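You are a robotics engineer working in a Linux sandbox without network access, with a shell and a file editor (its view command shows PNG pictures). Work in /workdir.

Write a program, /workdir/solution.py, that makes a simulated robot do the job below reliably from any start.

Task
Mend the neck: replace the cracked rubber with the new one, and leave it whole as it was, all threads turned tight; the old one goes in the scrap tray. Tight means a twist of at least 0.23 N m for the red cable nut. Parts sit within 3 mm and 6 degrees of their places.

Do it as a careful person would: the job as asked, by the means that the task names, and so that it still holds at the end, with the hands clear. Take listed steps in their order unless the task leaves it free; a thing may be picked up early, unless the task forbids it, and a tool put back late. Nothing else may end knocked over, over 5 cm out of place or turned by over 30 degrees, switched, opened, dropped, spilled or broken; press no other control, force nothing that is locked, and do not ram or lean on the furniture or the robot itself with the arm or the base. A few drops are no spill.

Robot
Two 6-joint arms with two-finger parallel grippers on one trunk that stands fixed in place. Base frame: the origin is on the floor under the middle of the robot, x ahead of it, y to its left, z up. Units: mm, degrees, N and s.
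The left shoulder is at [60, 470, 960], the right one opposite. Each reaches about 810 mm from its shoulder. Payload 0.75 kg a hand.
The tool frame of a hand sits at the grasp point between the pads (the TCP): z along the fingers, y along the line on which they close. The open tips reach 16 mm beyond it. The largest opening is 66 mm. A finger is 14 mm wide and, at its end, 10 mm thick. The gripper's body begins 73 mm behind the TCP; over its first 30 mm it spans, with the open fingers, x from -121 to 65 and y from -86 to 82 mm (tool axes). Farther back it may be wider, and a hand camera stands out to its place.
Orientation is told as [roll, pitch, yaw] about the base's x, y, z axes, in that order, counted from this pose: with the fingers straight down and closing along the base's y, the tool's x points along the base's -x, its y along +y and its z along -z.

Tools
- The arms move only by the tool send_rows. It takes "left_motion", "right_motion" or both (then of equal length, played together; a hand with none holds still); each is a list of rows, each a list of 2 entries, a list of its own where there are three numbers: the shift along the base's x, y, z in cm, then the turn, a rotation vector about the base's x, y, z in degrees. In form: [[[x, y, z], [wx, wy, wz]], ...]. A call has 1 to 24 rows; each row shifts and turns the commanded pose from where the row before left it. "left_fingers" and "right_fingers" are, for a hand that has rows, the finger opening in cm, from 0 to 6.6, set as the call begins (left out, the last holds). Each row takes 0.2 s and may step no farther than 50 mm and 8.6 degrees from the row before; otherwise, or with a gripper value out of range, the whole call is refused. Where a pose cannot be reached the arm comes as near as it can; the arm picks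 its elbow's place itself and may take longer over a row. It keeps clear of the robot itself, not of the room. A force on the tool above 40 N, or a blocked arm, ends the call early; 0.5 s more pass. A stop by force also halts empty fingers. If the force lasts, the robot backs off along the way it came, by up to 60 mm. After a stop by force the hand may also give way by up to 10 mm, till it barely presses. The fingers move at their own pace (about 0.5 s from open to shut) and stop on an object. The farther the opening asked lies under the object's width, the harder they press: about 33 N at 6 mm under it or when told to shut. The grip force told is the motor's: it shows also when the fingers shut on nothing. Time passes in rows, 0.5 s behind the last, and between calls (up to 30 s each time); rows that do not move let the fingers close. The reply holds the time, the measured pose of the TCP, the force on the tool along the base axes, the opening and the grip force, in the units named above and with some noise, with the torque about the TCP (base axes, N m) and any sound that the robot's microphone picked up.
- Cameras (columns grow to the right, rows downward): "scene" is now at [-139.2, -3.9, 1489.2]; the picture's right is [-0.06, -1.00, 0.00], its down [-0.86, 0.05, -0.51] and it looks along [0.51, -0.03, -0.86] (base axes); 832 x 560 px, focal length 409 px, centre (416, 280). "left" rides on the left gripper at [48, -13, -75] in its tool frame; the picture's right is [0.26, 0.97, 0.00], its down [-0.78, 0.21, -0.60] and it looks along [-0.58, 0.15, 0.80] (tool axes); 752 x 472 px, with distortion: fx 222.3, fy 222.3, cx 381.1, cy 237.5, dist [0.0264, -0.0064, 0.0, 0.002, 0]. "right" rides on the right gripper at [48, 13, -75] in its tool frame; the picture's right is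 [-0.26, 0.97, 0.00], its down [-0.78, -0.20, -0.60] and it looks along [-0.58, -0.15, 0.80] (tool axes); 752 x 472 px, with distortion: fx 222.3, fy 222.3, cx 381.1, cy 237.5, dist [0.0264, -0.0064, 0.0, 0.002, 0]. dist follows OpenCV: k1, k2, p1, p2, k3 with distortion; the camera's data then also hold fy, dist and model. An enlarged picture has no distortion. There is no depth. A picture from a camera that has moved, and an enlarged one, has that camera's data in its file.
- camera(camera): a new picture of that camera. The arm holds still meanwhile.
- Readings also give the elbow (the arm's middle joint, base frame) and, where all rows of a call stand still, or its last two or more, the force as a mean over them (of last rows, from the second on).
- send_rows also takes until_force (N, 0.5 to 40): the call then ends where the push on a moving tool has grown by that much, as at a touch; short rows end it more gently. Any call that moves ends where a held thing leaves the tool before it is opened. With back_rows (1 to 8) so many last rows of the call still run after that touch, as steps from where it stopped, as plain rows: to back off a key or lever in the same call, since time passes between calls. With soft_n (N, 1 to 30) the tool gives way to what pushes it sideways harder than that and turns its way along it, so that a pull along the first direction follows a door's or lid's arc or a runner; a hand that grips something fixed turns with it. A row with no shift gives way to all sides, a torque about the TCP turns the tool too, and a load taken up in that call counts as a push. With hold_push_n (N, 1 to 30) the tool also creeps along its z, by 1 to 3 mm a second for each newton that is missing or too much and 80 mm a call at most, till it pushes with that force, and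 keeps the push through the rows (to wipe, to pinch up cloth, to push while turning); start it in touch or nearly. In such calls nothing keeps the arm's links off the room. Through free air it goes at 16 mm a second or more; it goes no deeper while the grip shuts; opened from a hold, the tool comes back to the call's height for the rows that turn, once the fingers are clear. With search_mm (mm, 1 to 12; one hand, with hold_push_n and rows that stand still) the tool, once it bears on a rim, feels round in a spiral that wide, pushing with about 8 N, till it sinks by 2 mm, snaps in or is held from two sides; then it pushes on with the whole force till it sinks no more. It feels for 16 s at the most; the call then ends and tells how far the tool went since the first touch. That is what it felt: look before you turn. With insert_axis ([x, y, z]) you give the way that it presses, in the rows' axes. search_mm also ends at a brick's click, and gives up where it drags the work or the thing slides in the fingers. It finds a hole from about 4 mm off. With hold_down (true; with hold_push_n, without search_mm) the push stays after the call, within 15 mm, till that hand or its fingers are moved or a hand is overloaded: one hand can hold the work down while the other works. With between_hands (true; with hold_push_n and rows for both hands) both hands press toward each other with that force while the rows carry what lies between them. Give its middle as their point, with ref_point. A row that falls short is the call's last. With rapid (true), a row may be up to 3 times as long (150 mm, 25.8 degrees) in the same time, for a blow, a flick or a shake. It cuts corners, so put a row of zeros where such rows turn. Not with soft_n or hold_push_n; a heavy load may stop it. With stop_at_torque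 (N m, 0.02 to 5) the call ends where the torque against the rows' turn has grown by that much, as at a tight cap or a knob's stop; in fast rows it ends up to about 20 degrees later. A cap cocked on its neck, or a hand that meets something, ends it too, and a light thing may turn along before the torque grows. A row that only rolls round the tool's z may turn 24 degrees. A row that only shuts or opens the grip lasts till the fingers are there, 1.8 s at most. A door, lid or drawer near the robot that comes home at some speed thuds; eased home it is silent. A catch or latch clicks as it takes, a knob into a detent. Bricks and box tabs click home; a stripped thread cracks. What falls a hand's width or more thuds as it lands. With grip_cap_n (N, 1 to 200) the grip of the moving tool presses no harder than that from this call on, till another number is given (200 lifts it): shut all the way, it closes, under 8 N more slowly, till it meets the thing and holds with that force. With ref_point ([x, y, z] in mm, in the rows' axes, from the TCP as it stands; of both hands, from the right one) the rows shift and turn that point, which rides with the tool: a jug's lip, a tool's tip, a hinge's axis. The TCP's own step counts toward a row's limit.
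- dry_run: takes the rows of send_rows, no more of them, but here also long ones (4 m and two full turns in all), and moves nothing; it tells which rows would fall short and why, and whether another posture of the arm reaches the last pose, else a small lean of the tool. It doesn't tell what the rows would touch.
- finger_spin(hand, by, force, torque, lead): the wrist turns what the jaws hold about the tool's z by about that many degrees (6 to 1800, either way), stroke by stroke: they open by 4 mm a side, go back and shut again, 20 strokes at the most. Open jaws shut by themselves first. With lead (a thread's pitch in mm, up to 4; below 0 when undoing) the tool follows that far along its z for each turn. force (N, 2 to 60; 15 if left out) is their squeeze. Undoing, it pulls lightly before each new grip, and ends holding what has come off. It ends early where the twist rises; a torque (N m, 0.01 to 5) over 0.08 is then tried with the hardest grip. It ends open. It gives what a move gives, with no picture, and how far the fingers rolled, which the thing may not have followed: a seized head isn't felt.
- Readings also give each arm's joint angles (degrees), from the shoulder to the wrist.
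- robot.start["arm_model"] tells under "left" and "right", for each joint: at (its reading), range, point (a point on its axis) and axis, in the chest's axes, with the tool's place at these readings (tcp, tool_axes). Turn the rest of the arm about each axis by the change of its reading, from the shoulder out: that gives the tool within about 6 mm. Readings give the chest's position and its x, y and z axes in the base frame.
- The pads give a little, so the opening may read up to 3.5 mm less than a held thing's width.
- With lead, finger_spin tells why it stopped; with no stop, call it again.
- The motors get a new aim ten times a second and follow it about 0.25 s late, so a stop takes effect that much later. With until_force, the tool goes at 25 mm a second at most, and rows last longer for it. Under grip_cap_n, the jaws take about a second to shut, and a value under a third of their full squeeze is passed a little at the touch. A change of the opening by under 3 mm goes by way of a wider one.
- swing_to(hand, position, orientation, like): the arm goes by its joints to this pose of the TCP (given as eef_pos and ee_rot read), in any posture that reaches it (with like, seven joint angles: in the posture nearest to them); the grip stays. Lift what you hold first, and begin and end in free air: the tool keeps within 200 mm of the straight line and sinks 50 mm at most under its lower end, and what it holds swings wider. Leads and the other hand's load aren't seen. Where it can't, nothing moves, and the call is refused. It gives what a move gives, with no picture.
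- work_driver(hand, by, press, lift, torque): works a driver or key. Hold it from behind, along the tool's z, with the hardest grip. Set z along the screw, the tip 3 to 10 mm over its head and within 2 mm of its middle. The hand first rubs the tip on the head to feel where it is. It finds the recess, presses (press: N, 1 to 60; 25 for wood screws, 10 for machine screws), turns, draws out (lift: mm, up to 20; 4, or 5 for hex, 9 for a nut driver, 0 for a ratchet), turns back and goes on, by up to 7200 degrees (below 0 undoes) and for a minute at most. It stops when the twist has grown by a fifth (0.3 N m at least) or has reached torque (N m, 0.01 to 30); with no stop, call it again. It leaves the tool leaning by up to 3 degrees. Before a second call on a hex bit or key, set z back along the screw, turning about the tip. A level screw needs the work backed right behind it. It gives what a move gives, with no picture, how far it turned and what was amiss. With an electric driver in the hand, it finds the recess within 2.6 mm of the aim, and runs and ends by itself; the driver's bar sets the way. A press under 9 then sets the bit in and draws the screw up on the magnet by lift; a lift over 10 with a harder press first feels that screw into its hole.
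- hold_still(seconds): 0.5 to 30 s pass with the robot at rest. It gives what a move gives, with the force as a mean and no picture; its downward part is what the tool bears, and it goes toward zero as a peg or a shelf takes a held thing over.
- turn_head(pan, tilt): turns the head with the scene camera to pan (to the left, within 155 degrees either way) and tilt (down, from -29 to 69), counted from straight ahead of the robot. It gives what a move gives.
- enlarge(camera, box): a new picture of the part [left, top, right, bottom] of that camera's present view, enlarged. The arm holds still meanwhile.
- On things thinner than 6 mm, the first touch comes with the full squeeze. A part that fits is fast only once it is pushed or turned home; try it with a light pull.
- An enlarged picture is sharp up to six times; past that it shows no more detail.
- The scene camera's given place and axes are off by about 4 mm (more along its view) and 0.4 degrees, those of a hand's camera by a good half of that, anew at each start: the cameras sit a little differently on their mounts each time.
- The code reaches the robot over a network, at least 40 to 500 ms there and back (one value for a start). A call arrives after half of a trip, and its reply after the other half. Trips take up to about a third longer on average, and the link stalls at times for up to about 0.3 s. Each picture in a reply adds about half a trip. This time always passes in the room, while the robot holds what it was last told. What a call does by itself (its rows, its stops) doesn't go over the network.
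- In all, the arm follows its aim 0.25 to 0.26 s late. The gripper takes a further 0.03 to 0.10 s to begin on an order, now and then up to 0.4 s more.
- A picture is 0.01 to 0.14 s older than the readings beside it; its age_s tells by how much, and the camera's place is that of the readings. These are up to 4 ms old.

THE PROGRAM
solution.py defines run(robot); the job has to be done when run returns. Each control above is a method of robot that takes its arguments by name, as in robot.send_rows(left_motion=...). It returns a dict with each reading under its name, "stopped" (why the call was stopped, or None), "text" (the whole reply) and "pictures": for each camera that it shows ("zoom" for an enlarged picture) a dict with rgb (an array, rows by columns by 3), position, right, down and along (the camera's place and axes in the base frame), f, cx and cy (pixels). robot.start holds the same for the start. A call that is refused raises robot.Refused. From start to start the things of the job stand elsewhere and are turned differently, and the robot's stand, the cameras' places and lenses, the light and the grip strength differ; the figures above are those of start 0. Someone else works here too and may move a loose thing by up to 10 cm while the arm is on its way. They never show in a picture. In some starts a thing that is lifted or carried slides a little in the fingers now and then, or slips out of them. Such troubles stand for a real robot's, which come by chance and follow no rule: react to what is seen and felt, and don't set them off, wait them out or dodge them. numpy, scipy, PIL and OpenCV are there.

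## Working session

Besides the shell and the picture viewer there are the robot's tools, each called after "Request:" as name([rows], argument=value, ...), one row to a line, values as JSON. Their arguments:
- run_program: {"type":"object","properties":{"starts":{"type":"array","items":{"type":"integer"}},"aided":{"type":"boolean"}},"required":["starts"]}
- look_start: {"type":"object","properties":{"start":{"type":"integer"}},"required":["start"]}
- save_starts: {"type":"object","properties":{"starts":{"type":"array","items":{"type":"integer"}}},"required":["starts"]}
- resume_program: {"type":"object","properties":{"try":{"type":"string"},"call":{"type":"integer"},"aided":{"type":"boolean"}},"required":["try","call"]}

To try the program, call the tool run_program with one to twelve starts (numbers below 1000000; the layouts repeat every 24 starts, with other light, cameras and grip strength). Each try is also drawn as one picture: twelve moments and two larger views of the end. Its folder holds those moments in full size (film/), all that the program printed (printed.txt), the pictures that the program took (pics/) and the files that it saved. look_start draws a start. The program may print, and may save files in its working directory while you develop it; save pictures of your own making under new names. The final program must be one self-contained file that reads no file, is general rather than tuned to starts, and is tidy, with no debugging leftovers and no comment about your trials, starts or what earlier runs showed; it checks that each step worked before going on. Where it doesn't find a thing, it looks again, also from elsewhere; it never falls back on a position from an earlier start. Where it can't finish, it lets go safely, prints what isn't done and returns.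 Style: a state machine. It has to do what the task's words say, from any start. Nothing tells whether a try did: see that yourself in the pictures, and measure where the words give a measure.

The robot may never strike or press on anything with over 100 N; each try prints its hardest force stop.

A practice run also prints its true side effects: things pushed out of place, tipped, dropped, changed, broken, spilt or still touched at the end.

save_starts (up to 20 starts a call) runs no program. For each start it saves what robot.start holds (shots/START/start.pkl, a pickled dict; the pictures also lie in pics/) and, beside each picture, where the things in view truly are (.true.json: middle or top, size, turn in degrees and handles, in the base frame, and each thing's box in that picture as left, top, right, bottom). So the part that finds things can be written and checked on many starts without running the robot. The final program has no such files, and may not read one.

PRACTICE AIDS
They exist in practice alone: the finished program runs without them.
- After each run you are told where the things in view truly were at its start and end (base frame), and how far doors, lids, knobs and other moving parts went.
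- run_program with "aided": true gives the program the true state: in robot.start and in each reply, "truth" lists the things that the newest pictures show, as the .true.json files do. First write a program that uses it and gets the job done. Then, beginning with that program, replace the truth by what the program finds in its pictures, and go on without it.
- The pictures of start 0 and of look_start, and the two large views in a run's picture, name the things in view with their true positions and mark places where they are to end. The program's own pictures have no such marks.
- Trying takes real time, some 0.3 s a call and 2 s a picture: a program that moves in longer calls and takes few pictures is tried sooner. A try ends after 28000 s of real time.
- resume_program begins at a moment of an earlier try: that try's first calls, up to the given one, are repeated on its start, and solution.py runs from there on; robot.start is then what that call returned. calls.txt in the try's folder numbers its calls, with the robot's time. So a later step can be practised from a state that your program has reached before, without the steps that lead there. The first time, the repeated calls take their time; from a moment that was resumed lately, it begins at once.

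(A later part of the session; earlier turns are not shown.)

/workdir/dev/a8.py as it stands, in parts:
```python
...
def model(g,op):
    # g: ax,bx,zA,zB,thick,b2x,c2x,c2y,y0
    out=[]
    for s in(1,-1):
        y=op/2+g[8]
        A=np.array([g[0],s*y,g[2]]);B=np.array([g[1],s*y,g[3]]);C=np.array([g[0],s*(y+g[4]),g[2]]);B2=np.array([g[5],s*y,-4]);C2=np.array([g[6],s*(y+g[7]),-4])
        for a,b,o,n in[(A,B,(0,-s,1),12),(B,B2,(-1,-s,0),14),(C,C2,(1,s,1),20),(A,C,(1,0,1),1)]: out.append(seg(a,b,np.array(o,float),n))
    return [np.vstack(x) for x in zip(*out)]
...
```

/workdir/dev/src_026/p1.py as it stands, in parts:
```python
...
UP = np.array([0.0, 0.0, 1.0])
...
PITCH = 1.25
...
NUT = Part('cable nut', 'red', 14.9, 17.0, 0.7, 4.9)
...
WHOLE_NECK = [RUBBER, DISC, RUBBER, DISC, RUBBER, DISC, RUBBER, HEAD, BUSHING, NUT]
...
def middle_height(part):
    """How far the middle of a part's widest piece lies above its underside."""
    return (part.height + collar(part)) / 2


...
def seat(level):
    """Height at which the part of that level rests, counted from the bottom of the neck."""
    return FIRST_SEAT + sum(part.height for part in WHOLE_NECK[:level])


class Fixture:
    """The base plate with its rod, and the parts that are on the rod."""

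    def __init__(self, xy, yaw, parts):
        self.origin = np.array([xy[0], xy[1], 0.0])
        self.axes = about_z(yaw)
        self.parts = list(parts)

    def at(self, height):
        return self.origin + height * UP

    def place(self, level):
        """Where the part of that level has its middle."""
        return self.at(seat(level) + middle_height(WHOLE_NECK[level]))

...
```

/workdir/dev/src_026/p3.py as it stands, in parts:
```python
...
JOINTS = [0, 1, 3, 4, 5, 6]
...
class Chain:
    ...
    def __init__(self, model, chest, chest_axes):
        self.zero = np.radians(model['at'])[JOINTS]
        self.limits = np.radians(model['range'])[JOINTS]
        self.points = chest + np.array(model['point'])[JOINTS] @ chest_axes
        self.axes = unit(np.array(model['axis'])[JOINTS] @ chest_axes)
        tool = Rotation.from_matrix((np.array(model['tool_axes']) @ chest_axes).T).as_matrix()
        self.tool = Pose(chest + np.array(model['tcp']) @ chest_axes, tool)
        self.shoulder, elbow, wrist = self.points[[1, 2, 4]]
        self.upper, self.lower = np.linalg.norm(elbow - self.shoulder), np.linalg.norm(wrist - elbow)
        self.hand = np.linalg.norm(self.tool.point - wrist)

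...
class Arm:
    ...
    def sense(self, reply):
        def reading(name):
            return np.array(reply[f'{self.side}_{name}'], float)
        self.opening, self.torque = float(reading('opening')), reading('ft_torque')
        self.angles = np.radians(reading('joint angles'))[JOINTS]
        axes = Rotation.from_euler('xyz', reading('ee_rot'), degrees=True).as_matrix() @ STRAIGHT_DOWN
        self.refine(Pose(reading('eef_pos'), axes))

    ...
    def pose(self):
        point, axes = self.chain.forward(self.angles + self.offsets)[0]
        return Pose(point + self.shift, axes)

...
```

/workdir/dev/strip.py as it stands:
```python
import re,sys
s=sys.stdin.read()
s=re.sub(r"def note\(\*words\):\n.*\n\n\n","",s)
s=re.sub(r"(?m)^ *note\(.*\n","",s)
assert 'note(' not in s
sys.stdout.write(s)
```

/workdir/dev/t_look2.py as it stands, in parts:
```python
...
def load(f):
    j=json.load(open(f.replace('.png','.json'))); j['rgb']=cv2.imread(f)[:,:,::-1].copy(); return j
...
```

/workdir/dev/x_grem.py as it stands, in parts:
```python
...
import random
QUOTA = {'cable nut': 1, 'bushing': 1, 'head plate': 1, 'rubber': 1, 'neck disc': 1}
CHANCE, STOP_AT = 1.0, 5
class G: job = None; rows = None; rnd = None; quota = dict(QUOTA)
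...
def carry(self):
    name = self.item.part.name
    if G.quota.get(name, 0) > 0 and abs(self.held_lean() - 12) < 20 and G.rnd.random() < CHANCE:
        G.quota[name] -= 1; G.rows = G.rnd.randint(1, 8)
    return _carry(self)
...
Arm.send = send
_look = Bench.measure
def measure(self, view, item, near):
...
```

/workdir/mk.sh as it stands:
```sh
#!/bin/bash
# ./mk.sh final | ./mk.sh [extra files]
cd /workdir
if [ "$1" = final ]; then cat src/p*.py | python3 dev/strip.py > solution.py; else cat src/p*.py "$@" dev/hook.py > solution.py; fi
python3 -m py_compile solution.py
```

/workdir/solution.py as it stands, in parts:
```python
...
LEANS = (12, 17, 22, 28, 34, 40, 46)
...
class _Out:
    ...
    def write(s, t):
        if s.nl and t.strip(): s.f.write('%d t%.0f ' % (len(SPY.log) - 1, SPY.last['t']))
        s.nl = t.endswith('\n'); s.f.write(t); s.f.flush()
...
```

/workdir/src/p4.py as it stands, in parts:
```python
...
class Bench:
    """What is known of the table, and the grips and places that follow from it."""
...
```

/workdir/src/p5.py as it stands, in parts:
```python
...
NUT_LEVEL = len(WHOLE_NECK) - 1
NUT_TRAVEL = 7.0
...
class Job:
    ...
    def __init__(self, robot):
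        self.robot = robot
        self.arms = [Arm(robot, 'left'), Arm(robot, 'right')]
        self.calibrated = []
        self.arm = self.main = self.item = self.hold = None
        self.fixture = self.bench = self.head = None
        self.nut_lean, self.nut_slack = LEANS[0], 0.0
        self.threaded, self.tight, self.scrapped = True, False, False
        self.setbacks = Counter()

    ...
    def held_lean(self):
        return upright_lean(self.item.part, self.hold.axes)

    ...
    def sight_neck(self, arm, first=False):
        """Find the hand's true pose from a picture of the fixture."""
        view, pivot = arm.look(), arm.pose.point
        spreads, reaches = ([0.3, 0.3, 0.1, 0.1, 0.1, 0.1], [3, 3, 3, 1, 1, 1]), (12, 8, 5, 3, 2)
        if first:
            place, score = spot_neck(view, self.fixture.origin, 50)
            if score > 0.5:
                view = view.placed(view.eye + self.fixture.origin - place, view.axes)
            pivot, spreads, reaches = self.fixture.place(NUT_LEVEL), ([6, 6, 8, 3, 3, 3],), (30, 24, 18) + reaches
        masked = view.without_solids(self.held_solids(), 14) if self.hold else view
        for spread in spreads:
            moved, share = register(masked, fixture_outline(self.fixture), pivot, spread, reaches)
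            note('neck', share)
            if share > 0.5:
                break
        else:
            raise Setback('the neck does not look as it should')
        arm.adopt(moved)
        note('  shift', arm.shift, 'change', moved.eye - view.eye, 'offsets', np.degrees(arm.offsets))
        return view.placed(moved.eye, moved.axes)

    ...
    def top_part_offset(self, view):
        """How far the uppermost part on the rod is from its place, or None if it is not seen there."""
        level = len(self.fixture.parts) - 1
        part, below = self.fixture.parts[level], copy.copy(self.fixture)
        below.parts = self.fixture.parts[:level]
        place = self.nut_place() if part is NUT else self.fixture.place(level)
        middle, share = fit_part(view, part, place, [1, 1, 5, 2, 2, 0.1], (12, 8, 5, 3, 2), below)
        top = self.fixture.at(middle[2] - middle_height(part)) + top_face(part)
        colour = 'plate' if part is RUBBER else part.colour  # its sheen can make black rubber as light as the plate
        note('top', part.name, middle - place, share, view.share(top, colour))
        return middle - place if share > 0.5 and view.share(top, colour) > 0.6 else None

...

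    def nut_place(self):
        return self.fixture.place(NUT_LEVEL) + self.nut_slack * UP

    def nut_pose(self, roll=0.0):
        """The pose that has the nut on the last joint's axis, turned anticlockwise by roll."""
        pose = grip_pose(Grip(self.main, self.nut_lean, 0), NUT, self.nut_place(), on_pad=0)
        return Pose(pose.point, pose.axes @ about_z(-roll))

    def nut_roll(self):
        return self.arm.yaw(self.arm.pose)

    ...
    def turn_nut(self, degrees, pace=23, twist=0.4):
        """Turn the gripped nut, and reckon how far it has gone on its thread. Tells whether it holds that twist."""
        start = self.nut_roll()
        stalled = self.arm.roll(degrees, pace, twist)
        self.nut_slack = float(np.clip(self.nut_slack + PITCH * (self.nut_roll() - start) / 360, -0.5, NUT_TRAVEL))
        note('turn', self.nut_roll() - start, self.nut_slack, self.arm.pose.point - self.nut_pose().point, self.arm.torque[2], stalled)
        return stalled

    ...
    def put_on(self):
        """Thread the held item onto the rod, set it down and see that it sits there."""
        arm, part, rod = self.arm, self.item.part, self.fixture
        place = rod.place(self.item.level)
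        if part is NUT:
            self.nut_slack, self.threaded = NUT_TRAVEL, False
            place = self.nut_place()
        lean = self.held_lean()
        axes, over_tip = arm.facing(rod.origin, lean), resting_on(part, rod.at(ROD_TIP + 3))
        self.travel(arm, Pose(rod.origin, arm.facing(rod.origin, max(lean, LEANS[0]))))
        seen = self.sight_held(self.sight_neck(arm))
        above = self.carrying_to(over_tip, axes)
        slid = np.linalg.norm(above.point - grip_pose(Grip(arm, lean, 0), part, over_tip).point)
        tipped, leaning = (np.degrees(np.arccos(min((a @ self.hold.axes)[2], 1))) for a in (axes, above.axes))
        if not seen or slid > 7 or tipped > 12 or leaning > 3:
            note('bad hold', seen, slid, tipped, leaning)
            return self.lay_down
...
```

View /workdir/m.png

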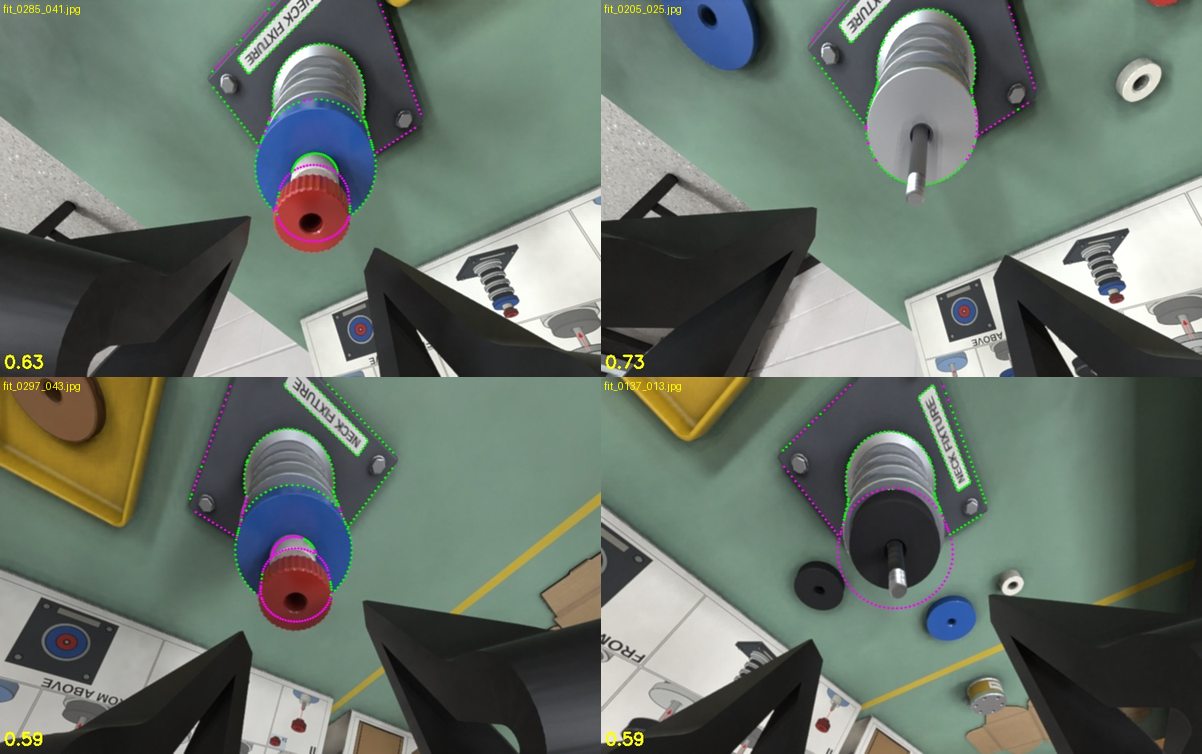

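```bash
cd /workdir && python3 - <<'E'
p='src/p1.py'; s=open(p).read()
s=s.replace('''    """The base plate with its rod, and the parts that are on the rod."""''','''    """The base plate with its rod, the parts that are on the rod, and how far the nut is above its seat."""''')
s=s.replace('''        self.parts = list(parts)
''','''        self.parts, self.nut_slack = list(parts), 0.0
''')
s=s.replace('''        return self.at(seat(level) + middle_height(WHOLE_NECK[level]))''','''        part = WHOLE_NECK[level]
        return self.at(seat(level) + middle_height(part) + (self.nut_slack if part is NUT else 0))''')
open(p,'w').write(s)
p='src/p5.py'; s=open(p).read()
s=s.replace('''    def nut_place(self):
        return self.fixture.place(NUT_LEVEL) + self.nut_slack * UP

''','')
s=s.replace("        place = self.nut_place() if part is NUT else self.fixture.place(level)\n","        place = self.fixture.place(level)\n")
s=s.replace('''        place = rod.place(self.item.level)
        if part is NUT:
            self.nut_slack, self.threaded = NUT_TRAVEL, False
            place = self.nut_place()
        lean = self.held_lean()
''','''        if part is NUT:
            rod.nut_slack, self.threaded = NUT_TRAVEL, False
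        place, lean = rod.place(self.item.level), self.held_lean()
''')
s=s.replace("        self.nut_lean, self.nut_slack = LEANS[0], 0.0\n","        self.nut_lean = LEANS[0]\n")
s=s.replace("self.nut_place()","self.fixture.place(NUT_LEVEL)")
s=s.replace('''        self.nut_slack = float(np.clip(self.nut_slack + PITCH * (self.nut_roll() - start) / 360, -0.5, NUT_TRAVEL))
''','''        slack = self.fixture.nut_slack + PITCH * (self.nut_roll() - start) / 360
        self.fixture.nut_slack = float(np.clip(slack, -0.5, NUT_TRAVEL))
''')
s=s.replace("self.nut_slack","self.fixture.nut_slack")
open(p,'w').write(s)
E
grep -n "nut_slack" src/*.py; grep -n "nut_slack\|nut_place" dev/x_*.py | head; ./mk.sh final; awk 'length>122{print FILENAME": "FNR": "length}' solution.py
python3 - <<'E'
# unused names in the final file
import ast,re
s=open('/workdir/solution.py').read(); t=ast.parse(s)
names=[n.name for n in ast.walk(t) if isinstance(n,(ast.FunctionDef,ast.ClassDef))]
names+=[x.id for n in t.body if isinstance(n,ast.Assign) for g in n.targets for x in ast.walk(g) if isinstance(x,ast.Name)]
print('unused',[n for n in names if len(re.findall(r'\b'+n+r'\b',s))<2])
for f in ast.walk(t):
    if isinstance(f,ast.FunctionDef):
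        st={x.id for x in ast.walk(f) if isinstance(x,ast.Name) and isinstance(x.ctx,ast.Store)}|{a.arg for a in f.args.args}
        ld={x.id for x in ast.walk(f) if isinstance(x,ast.Name) and isinstance(x.ctx,ast.Load)}
        u=st-ld-{'_','self'}
        if u: print(f.name,u)
attrs={x.attr for x in ast.walk(t) if isinstance(x,ast.Attribute) and isinstance(x.ctx,ast.Store)}
loads={x.attr for x in ast.walk(t) if isinstance(x,ast.Attribute) and isinstance(x.ctx,ast.Load)}
print('attrs never read',attrs-loads)
E
```

```text
src/p1.py:98:        self.parts, self.nut_slack = list(parts), 0.0
src/p1.py:106:        return self.at(seat(level) + middle_height(part) + (self.nut_slack if part is NUT else 0))
src/p5.py:244:        self.fixture.nut_slack += offset[2]
src/p5.py:263:        slack = self.fixture.nut_slack + PITCH * (self.nut_roll() - start) / 360
src/p5.py:264:        self.fixture.nut_slack = float(np.clip(slack, -0.5, NUT_TRAVEL))
src/p5.py:265:        note('turn', self.nut_roll() - start, self.fixture.nut_slack, self.arm.pose.point - self.nut_pose().point, self.arm.torque[2], stalled)
src/p5.py:277:        self.fixture.nut_slack = NUT_TRAVEL
src/p5.py:372:            elif self.fixture.nut_slack > NUT_TRAVEL - 0.3 and self.nut_comes_off():
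src/p5.py:490:            rod.nut_slack, self.threaded = NUT_TRAVEL, False
src/p5.py:527:        for stroke in range(int(self.fixture.nut_slack / PITCH * 360 / STROKE) + 8):
src/p5.py:544:        self.fixture.nut_slack = 0.0
solution.py: 1133: 123
unused ['run']
attrs never read {'torque', 'limits'}
```

```bash
cd /workdir && python3 - <<'E'
p='src/p3.py'; s=open(p).read()
s=s.replace("        self.limits = np.radians(model['range'])[JOINTS]\n","")
s=s.replace("        self.opening, self.torque = float(reading('opening')), reading('ft_torque')\n","        self.opening = float(reading('opening'))\n")
open(p,'w').write(s)
p='src/p5.py'; s=open(p).read()
s=s.replace("self.arm.pose.point - self.nut_pose().point, self.arm.torque[2], stalled)","self.arm.pose.point - self.nut_pose().point, stalled)")
open(p,'w').write(s)
E
cat > dev/falls.py <<'E'
# where dropped parts came to rest, against where they were dropped
import pickle,sys,glob,re,numpy as np
np.set_printoptions(precision=0,suppress=True)
rows=[]
for r in sys.argv[1:]:
  for d in sorted(glob.glob(f'/workdir/runs/{r}_start*')):
    try: L=pickle.load(open(d+'/log.pkl','rb'))
    except Exception: continue
    if not L[0].get('truth'): continue
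    txt=open(d+'/log.txt').read().splitlines()
    rod=np.array([t for t in L[0]['truth'] if t['name']=='neck disc'][0]['centre'])*[1,1,0]
    for l in txt:
        if 'Setback' in l and ('left the tool' in l or 'slipped out' in l):
            c=int(l.split()[0]); k=c
            while 'motion' not in str(L[k]['call'][1].keys()): k-=1
            side='left' if 'left_motion' in L[k]['call'][1] else 'right'; hand=np.array(L[k][side+'_eef_pos'])-rod
            pk=[m for m in txt if (' pick ' in m or '== undo' in m) and int(m.split()[0])<=c][-1]
            name='cable nut' if 'undo' in pk else pk.split('pick ')[1].split(' [')[0]
            nxt=[m for m in txt if ' pick '+name in m and int(m.split()[0])>c]
            fe=[m for m in txt if ' fetch '+name in m and int(m.split()[0])>c]
            end=None
            if fe and nxt:
                k=int(nxt[0].split()[0]); s2='left' if 'left_motion' in L[k]['call'][1] else 'right'
                p=np.array(L[k][s2+'_eef_pos']); T=[t for t in L[k-2]['truth'] if name in t['name'] and 'centre' in t]
                if T: t=min(T,key=lambda t:np.linalg.norm(t['centre']-p)); end=(np.array(t['centre'])-rod,t['tilt'])
            grem=any('GREMLIN' in m and abs(int(m.split()[0])-c)<4 for m in txt)
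            rows.append((np.linalg.norm(hand[:2]),d.split('/')[-1],'G' if grem else 'real',name,l.split()[4],hand,end))
for q in sorted(rows,key=lambda q:q[0]): print('%4d'%q[0],*q[1:5],q[5],'->',('LOST/unknown' if q[6] is None else '%s tilt %s moved %d'%(q[6][0],q[6][1],np.linalg.norm((q[6][0]-q[5])[:2]))))
E
python3 dev/falls.py 016 018 019 020 021 022 026 027
```

```text
Traceback (most recent call last):
  File "/workdir/dev/falls.py", line 17, in <module>
    pk=[m for m in txt if (' pick ' in m or '== undo' in m) and int(m.split()[0])<=c][-1]
       ~~~~~~~~~~~~~~~~~~~~~~~~~~~~~~~~~~~~~~~~~~~~~~~~~~~~~~~~~~~~~~~~~~~~~~~~~~~~~~^^^^
IndexError: list index out of range
```

```bash
cd /workdir && python3 - <<'E'
s=open('dev/falls.py').read()
s=s.replace("pk=[m for m in txt if (' pick ' in m or '== undo' in m) and int(m.split()[0])<=c][-1]","pk=(['undo']+[m for m in txt if (' pick ' in m or '== undo' in m) and int(m.split()[0])<=c])[-1]")
open('dev/falls.py','w').write(s)
E
python3 dev/falls.py 016 018 019 020 021 022 026 027 | sed 's/  */ /g; s/\[ /[/g; s/_start/_/'
```

```text
 0 026_49 real neck disc put_on: [1. -0. 941.] -> LOST/unknown
 3 022_45 real neck disc take_off: [0. -3. 941.] -> [0. 0. 842.] tilt 0 moved 3
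 7 016_5 real rubber put_on: [0. 7. 944.] -> [-187. 10. 748.] tilt 0 moved 187
 10 018_6 G cable nut lay_down: [-0. 10. 941.] -> LOST/unknown
 15 020_2 G cable nut lay_down: [1. 15. 940.] -> LOST/unknown
 18 020_17 G cable nut lay_down: [-7. -17. 937.] -> LOST/unknown
 39 020_11 G cable nut lay_down: [22. -32. 941.] -> LOST/unknown
 40 018_11 G cable nut lay_down: [22. -34. 936.] -> LOST/unknown
 49 020_20 G cable nut lay_down: [-17. -46. 939.] -> LOST/unknown
 52 020_8 G cable nut lay_down: [20. 48. 938.] -> LOST/unknown
 52 020_9 G cable nut lay_down: [-10. 51. 943.] -> [-36. 163. 748.] tilt 180 moved 114
 53 018_8 G cable nut lay_down: [21. 49. 939.] -> LOST/unknown
 55 020_2 G bushing lay_down: [-45. 34. 943.] -> LOST/unknown
 56 018_20 G cable nut lay_down: [-18. -53. 937.] -> LOST/unknown
 72 018_11 G rubber lay_down: [13. -71. 935.] -> LOST/unknown
 94 018_8 G rubber lay_down: [32. 89. 937.] -> [40. 82. 764.] tilt 90 moved 10
 111 020_9 G rubber lay_down: [-104. 38. 939.] -> LOST/unknown
 118 018_6 G head plate lay_down: [-89. 78. 948.] -> LOST/unknown
 129 020_2 G neck disc lay_down: [-128. 19. 909.] -> LOST/unknown
 131 018_8 G neck disc lay_down: [-121. 51. 892.] -> LOST/unknown
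 139 018_8 G bushing lay_down: [10. 139. 940.] -> LOST/unknown
 141 018_8 G head plate lay_down: [-113. 85. 943.] -> [-79. 64. 753.] tilt 15 moved 39
 143 022_27 real head plate lay_down: [-114. 88. 950.] -> [-178. 42. 746.] tilt 180 moved 79
 146 021_33 real rubber lay_down: [-109. -98. 780.] -> [-77. 104. 748.] tilt 0 moved 204
 146 021_42 real head plate lay_down: [69. 129. 945.] -> [49. 94. 746.] tilt 0 moved 40
 147 018_6 G bushing lay_down: [-50. 138. 918.] -> LOST/unknown
 147 020_2 G rubber lay_down: [-130. -70. 934.] -> LOST/unknown
 149 020_9 G bushing lay_down: [90. 119. 944.] -> LOST/unknown
 150 020_9 G head plate lay_down: [-22. 149. 913.] -> LOST/unknown
 150 018_6 G rubber lay_down: [-150. 18. 944.] -> LOST/unknown
 151 020_9 G neck disc lay_down: [-111. -103. 948.] -> LOST/unknown
 151 018_6 G neck disc lay_down: [-139. -61. 938.] -> LOST/unknown
 151 018_11 G bushing lay_down: [42. -146. 909.] -> [39. -173. 751.] tilt 90 moved 27
 153 021_28 real head plate lay_down: [-24. 152. 842.] -> [-24. 149. 746.] tilt 0 moved 2
 155 020_2 G head plate lay_down: [87. 129. 941.] -> LOST/unknown
 157 027_209 real head plate lay_down: [11. 157. 771.] -> [17. 150. 746.] tilt 0 moved 9
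 162 026_65 real head plate fetch: [-20. 161. 852.] -> [-21. 152. 746.] tilt 0 moved 9
 181 021_41 real neck disc lay_down: [150. -102. 935.] -> [164. -76. 744.] tilt 0 moved 29
 185 018_11 G head plate lay_down: [-58. -176. 948.] -> LOST/unknown
 210 019_1 real cable nut in [-48. 205. 806.] -> LOST/unknown
```

```bash
cd /workdir && python3 - <<'E'
s=open('dev/x_grem.py').read()
s=s[:s.index('_look = Bench.measure')]
s=s.replace("QUOTA = {'cable nut': 1, 'bushing': 1, 'head plate': 1, 'rubber': 1, 'neck disc': 1}","QUOTA = {'cable nut': 1, 'bushing': 1, 'head plate': 1, 'rubber': 1, 'neck disc': 1, 'cracked rubber': 1}")
s=s.replace("CHANCE, STOP_AT = 1.0, 5","CHANCE, STOP_AT = 0.3, 0")
s=s.replace("G.rows = G.rnd.randint(1, 8)","G.rows = G.rnd.randint(1, 9)")
open('dev/x_grem2.py','w').write(s)
E
./mk.sh dev/x_grem2.py; cp -r src dev/src_028
```

```text
(no output)
```

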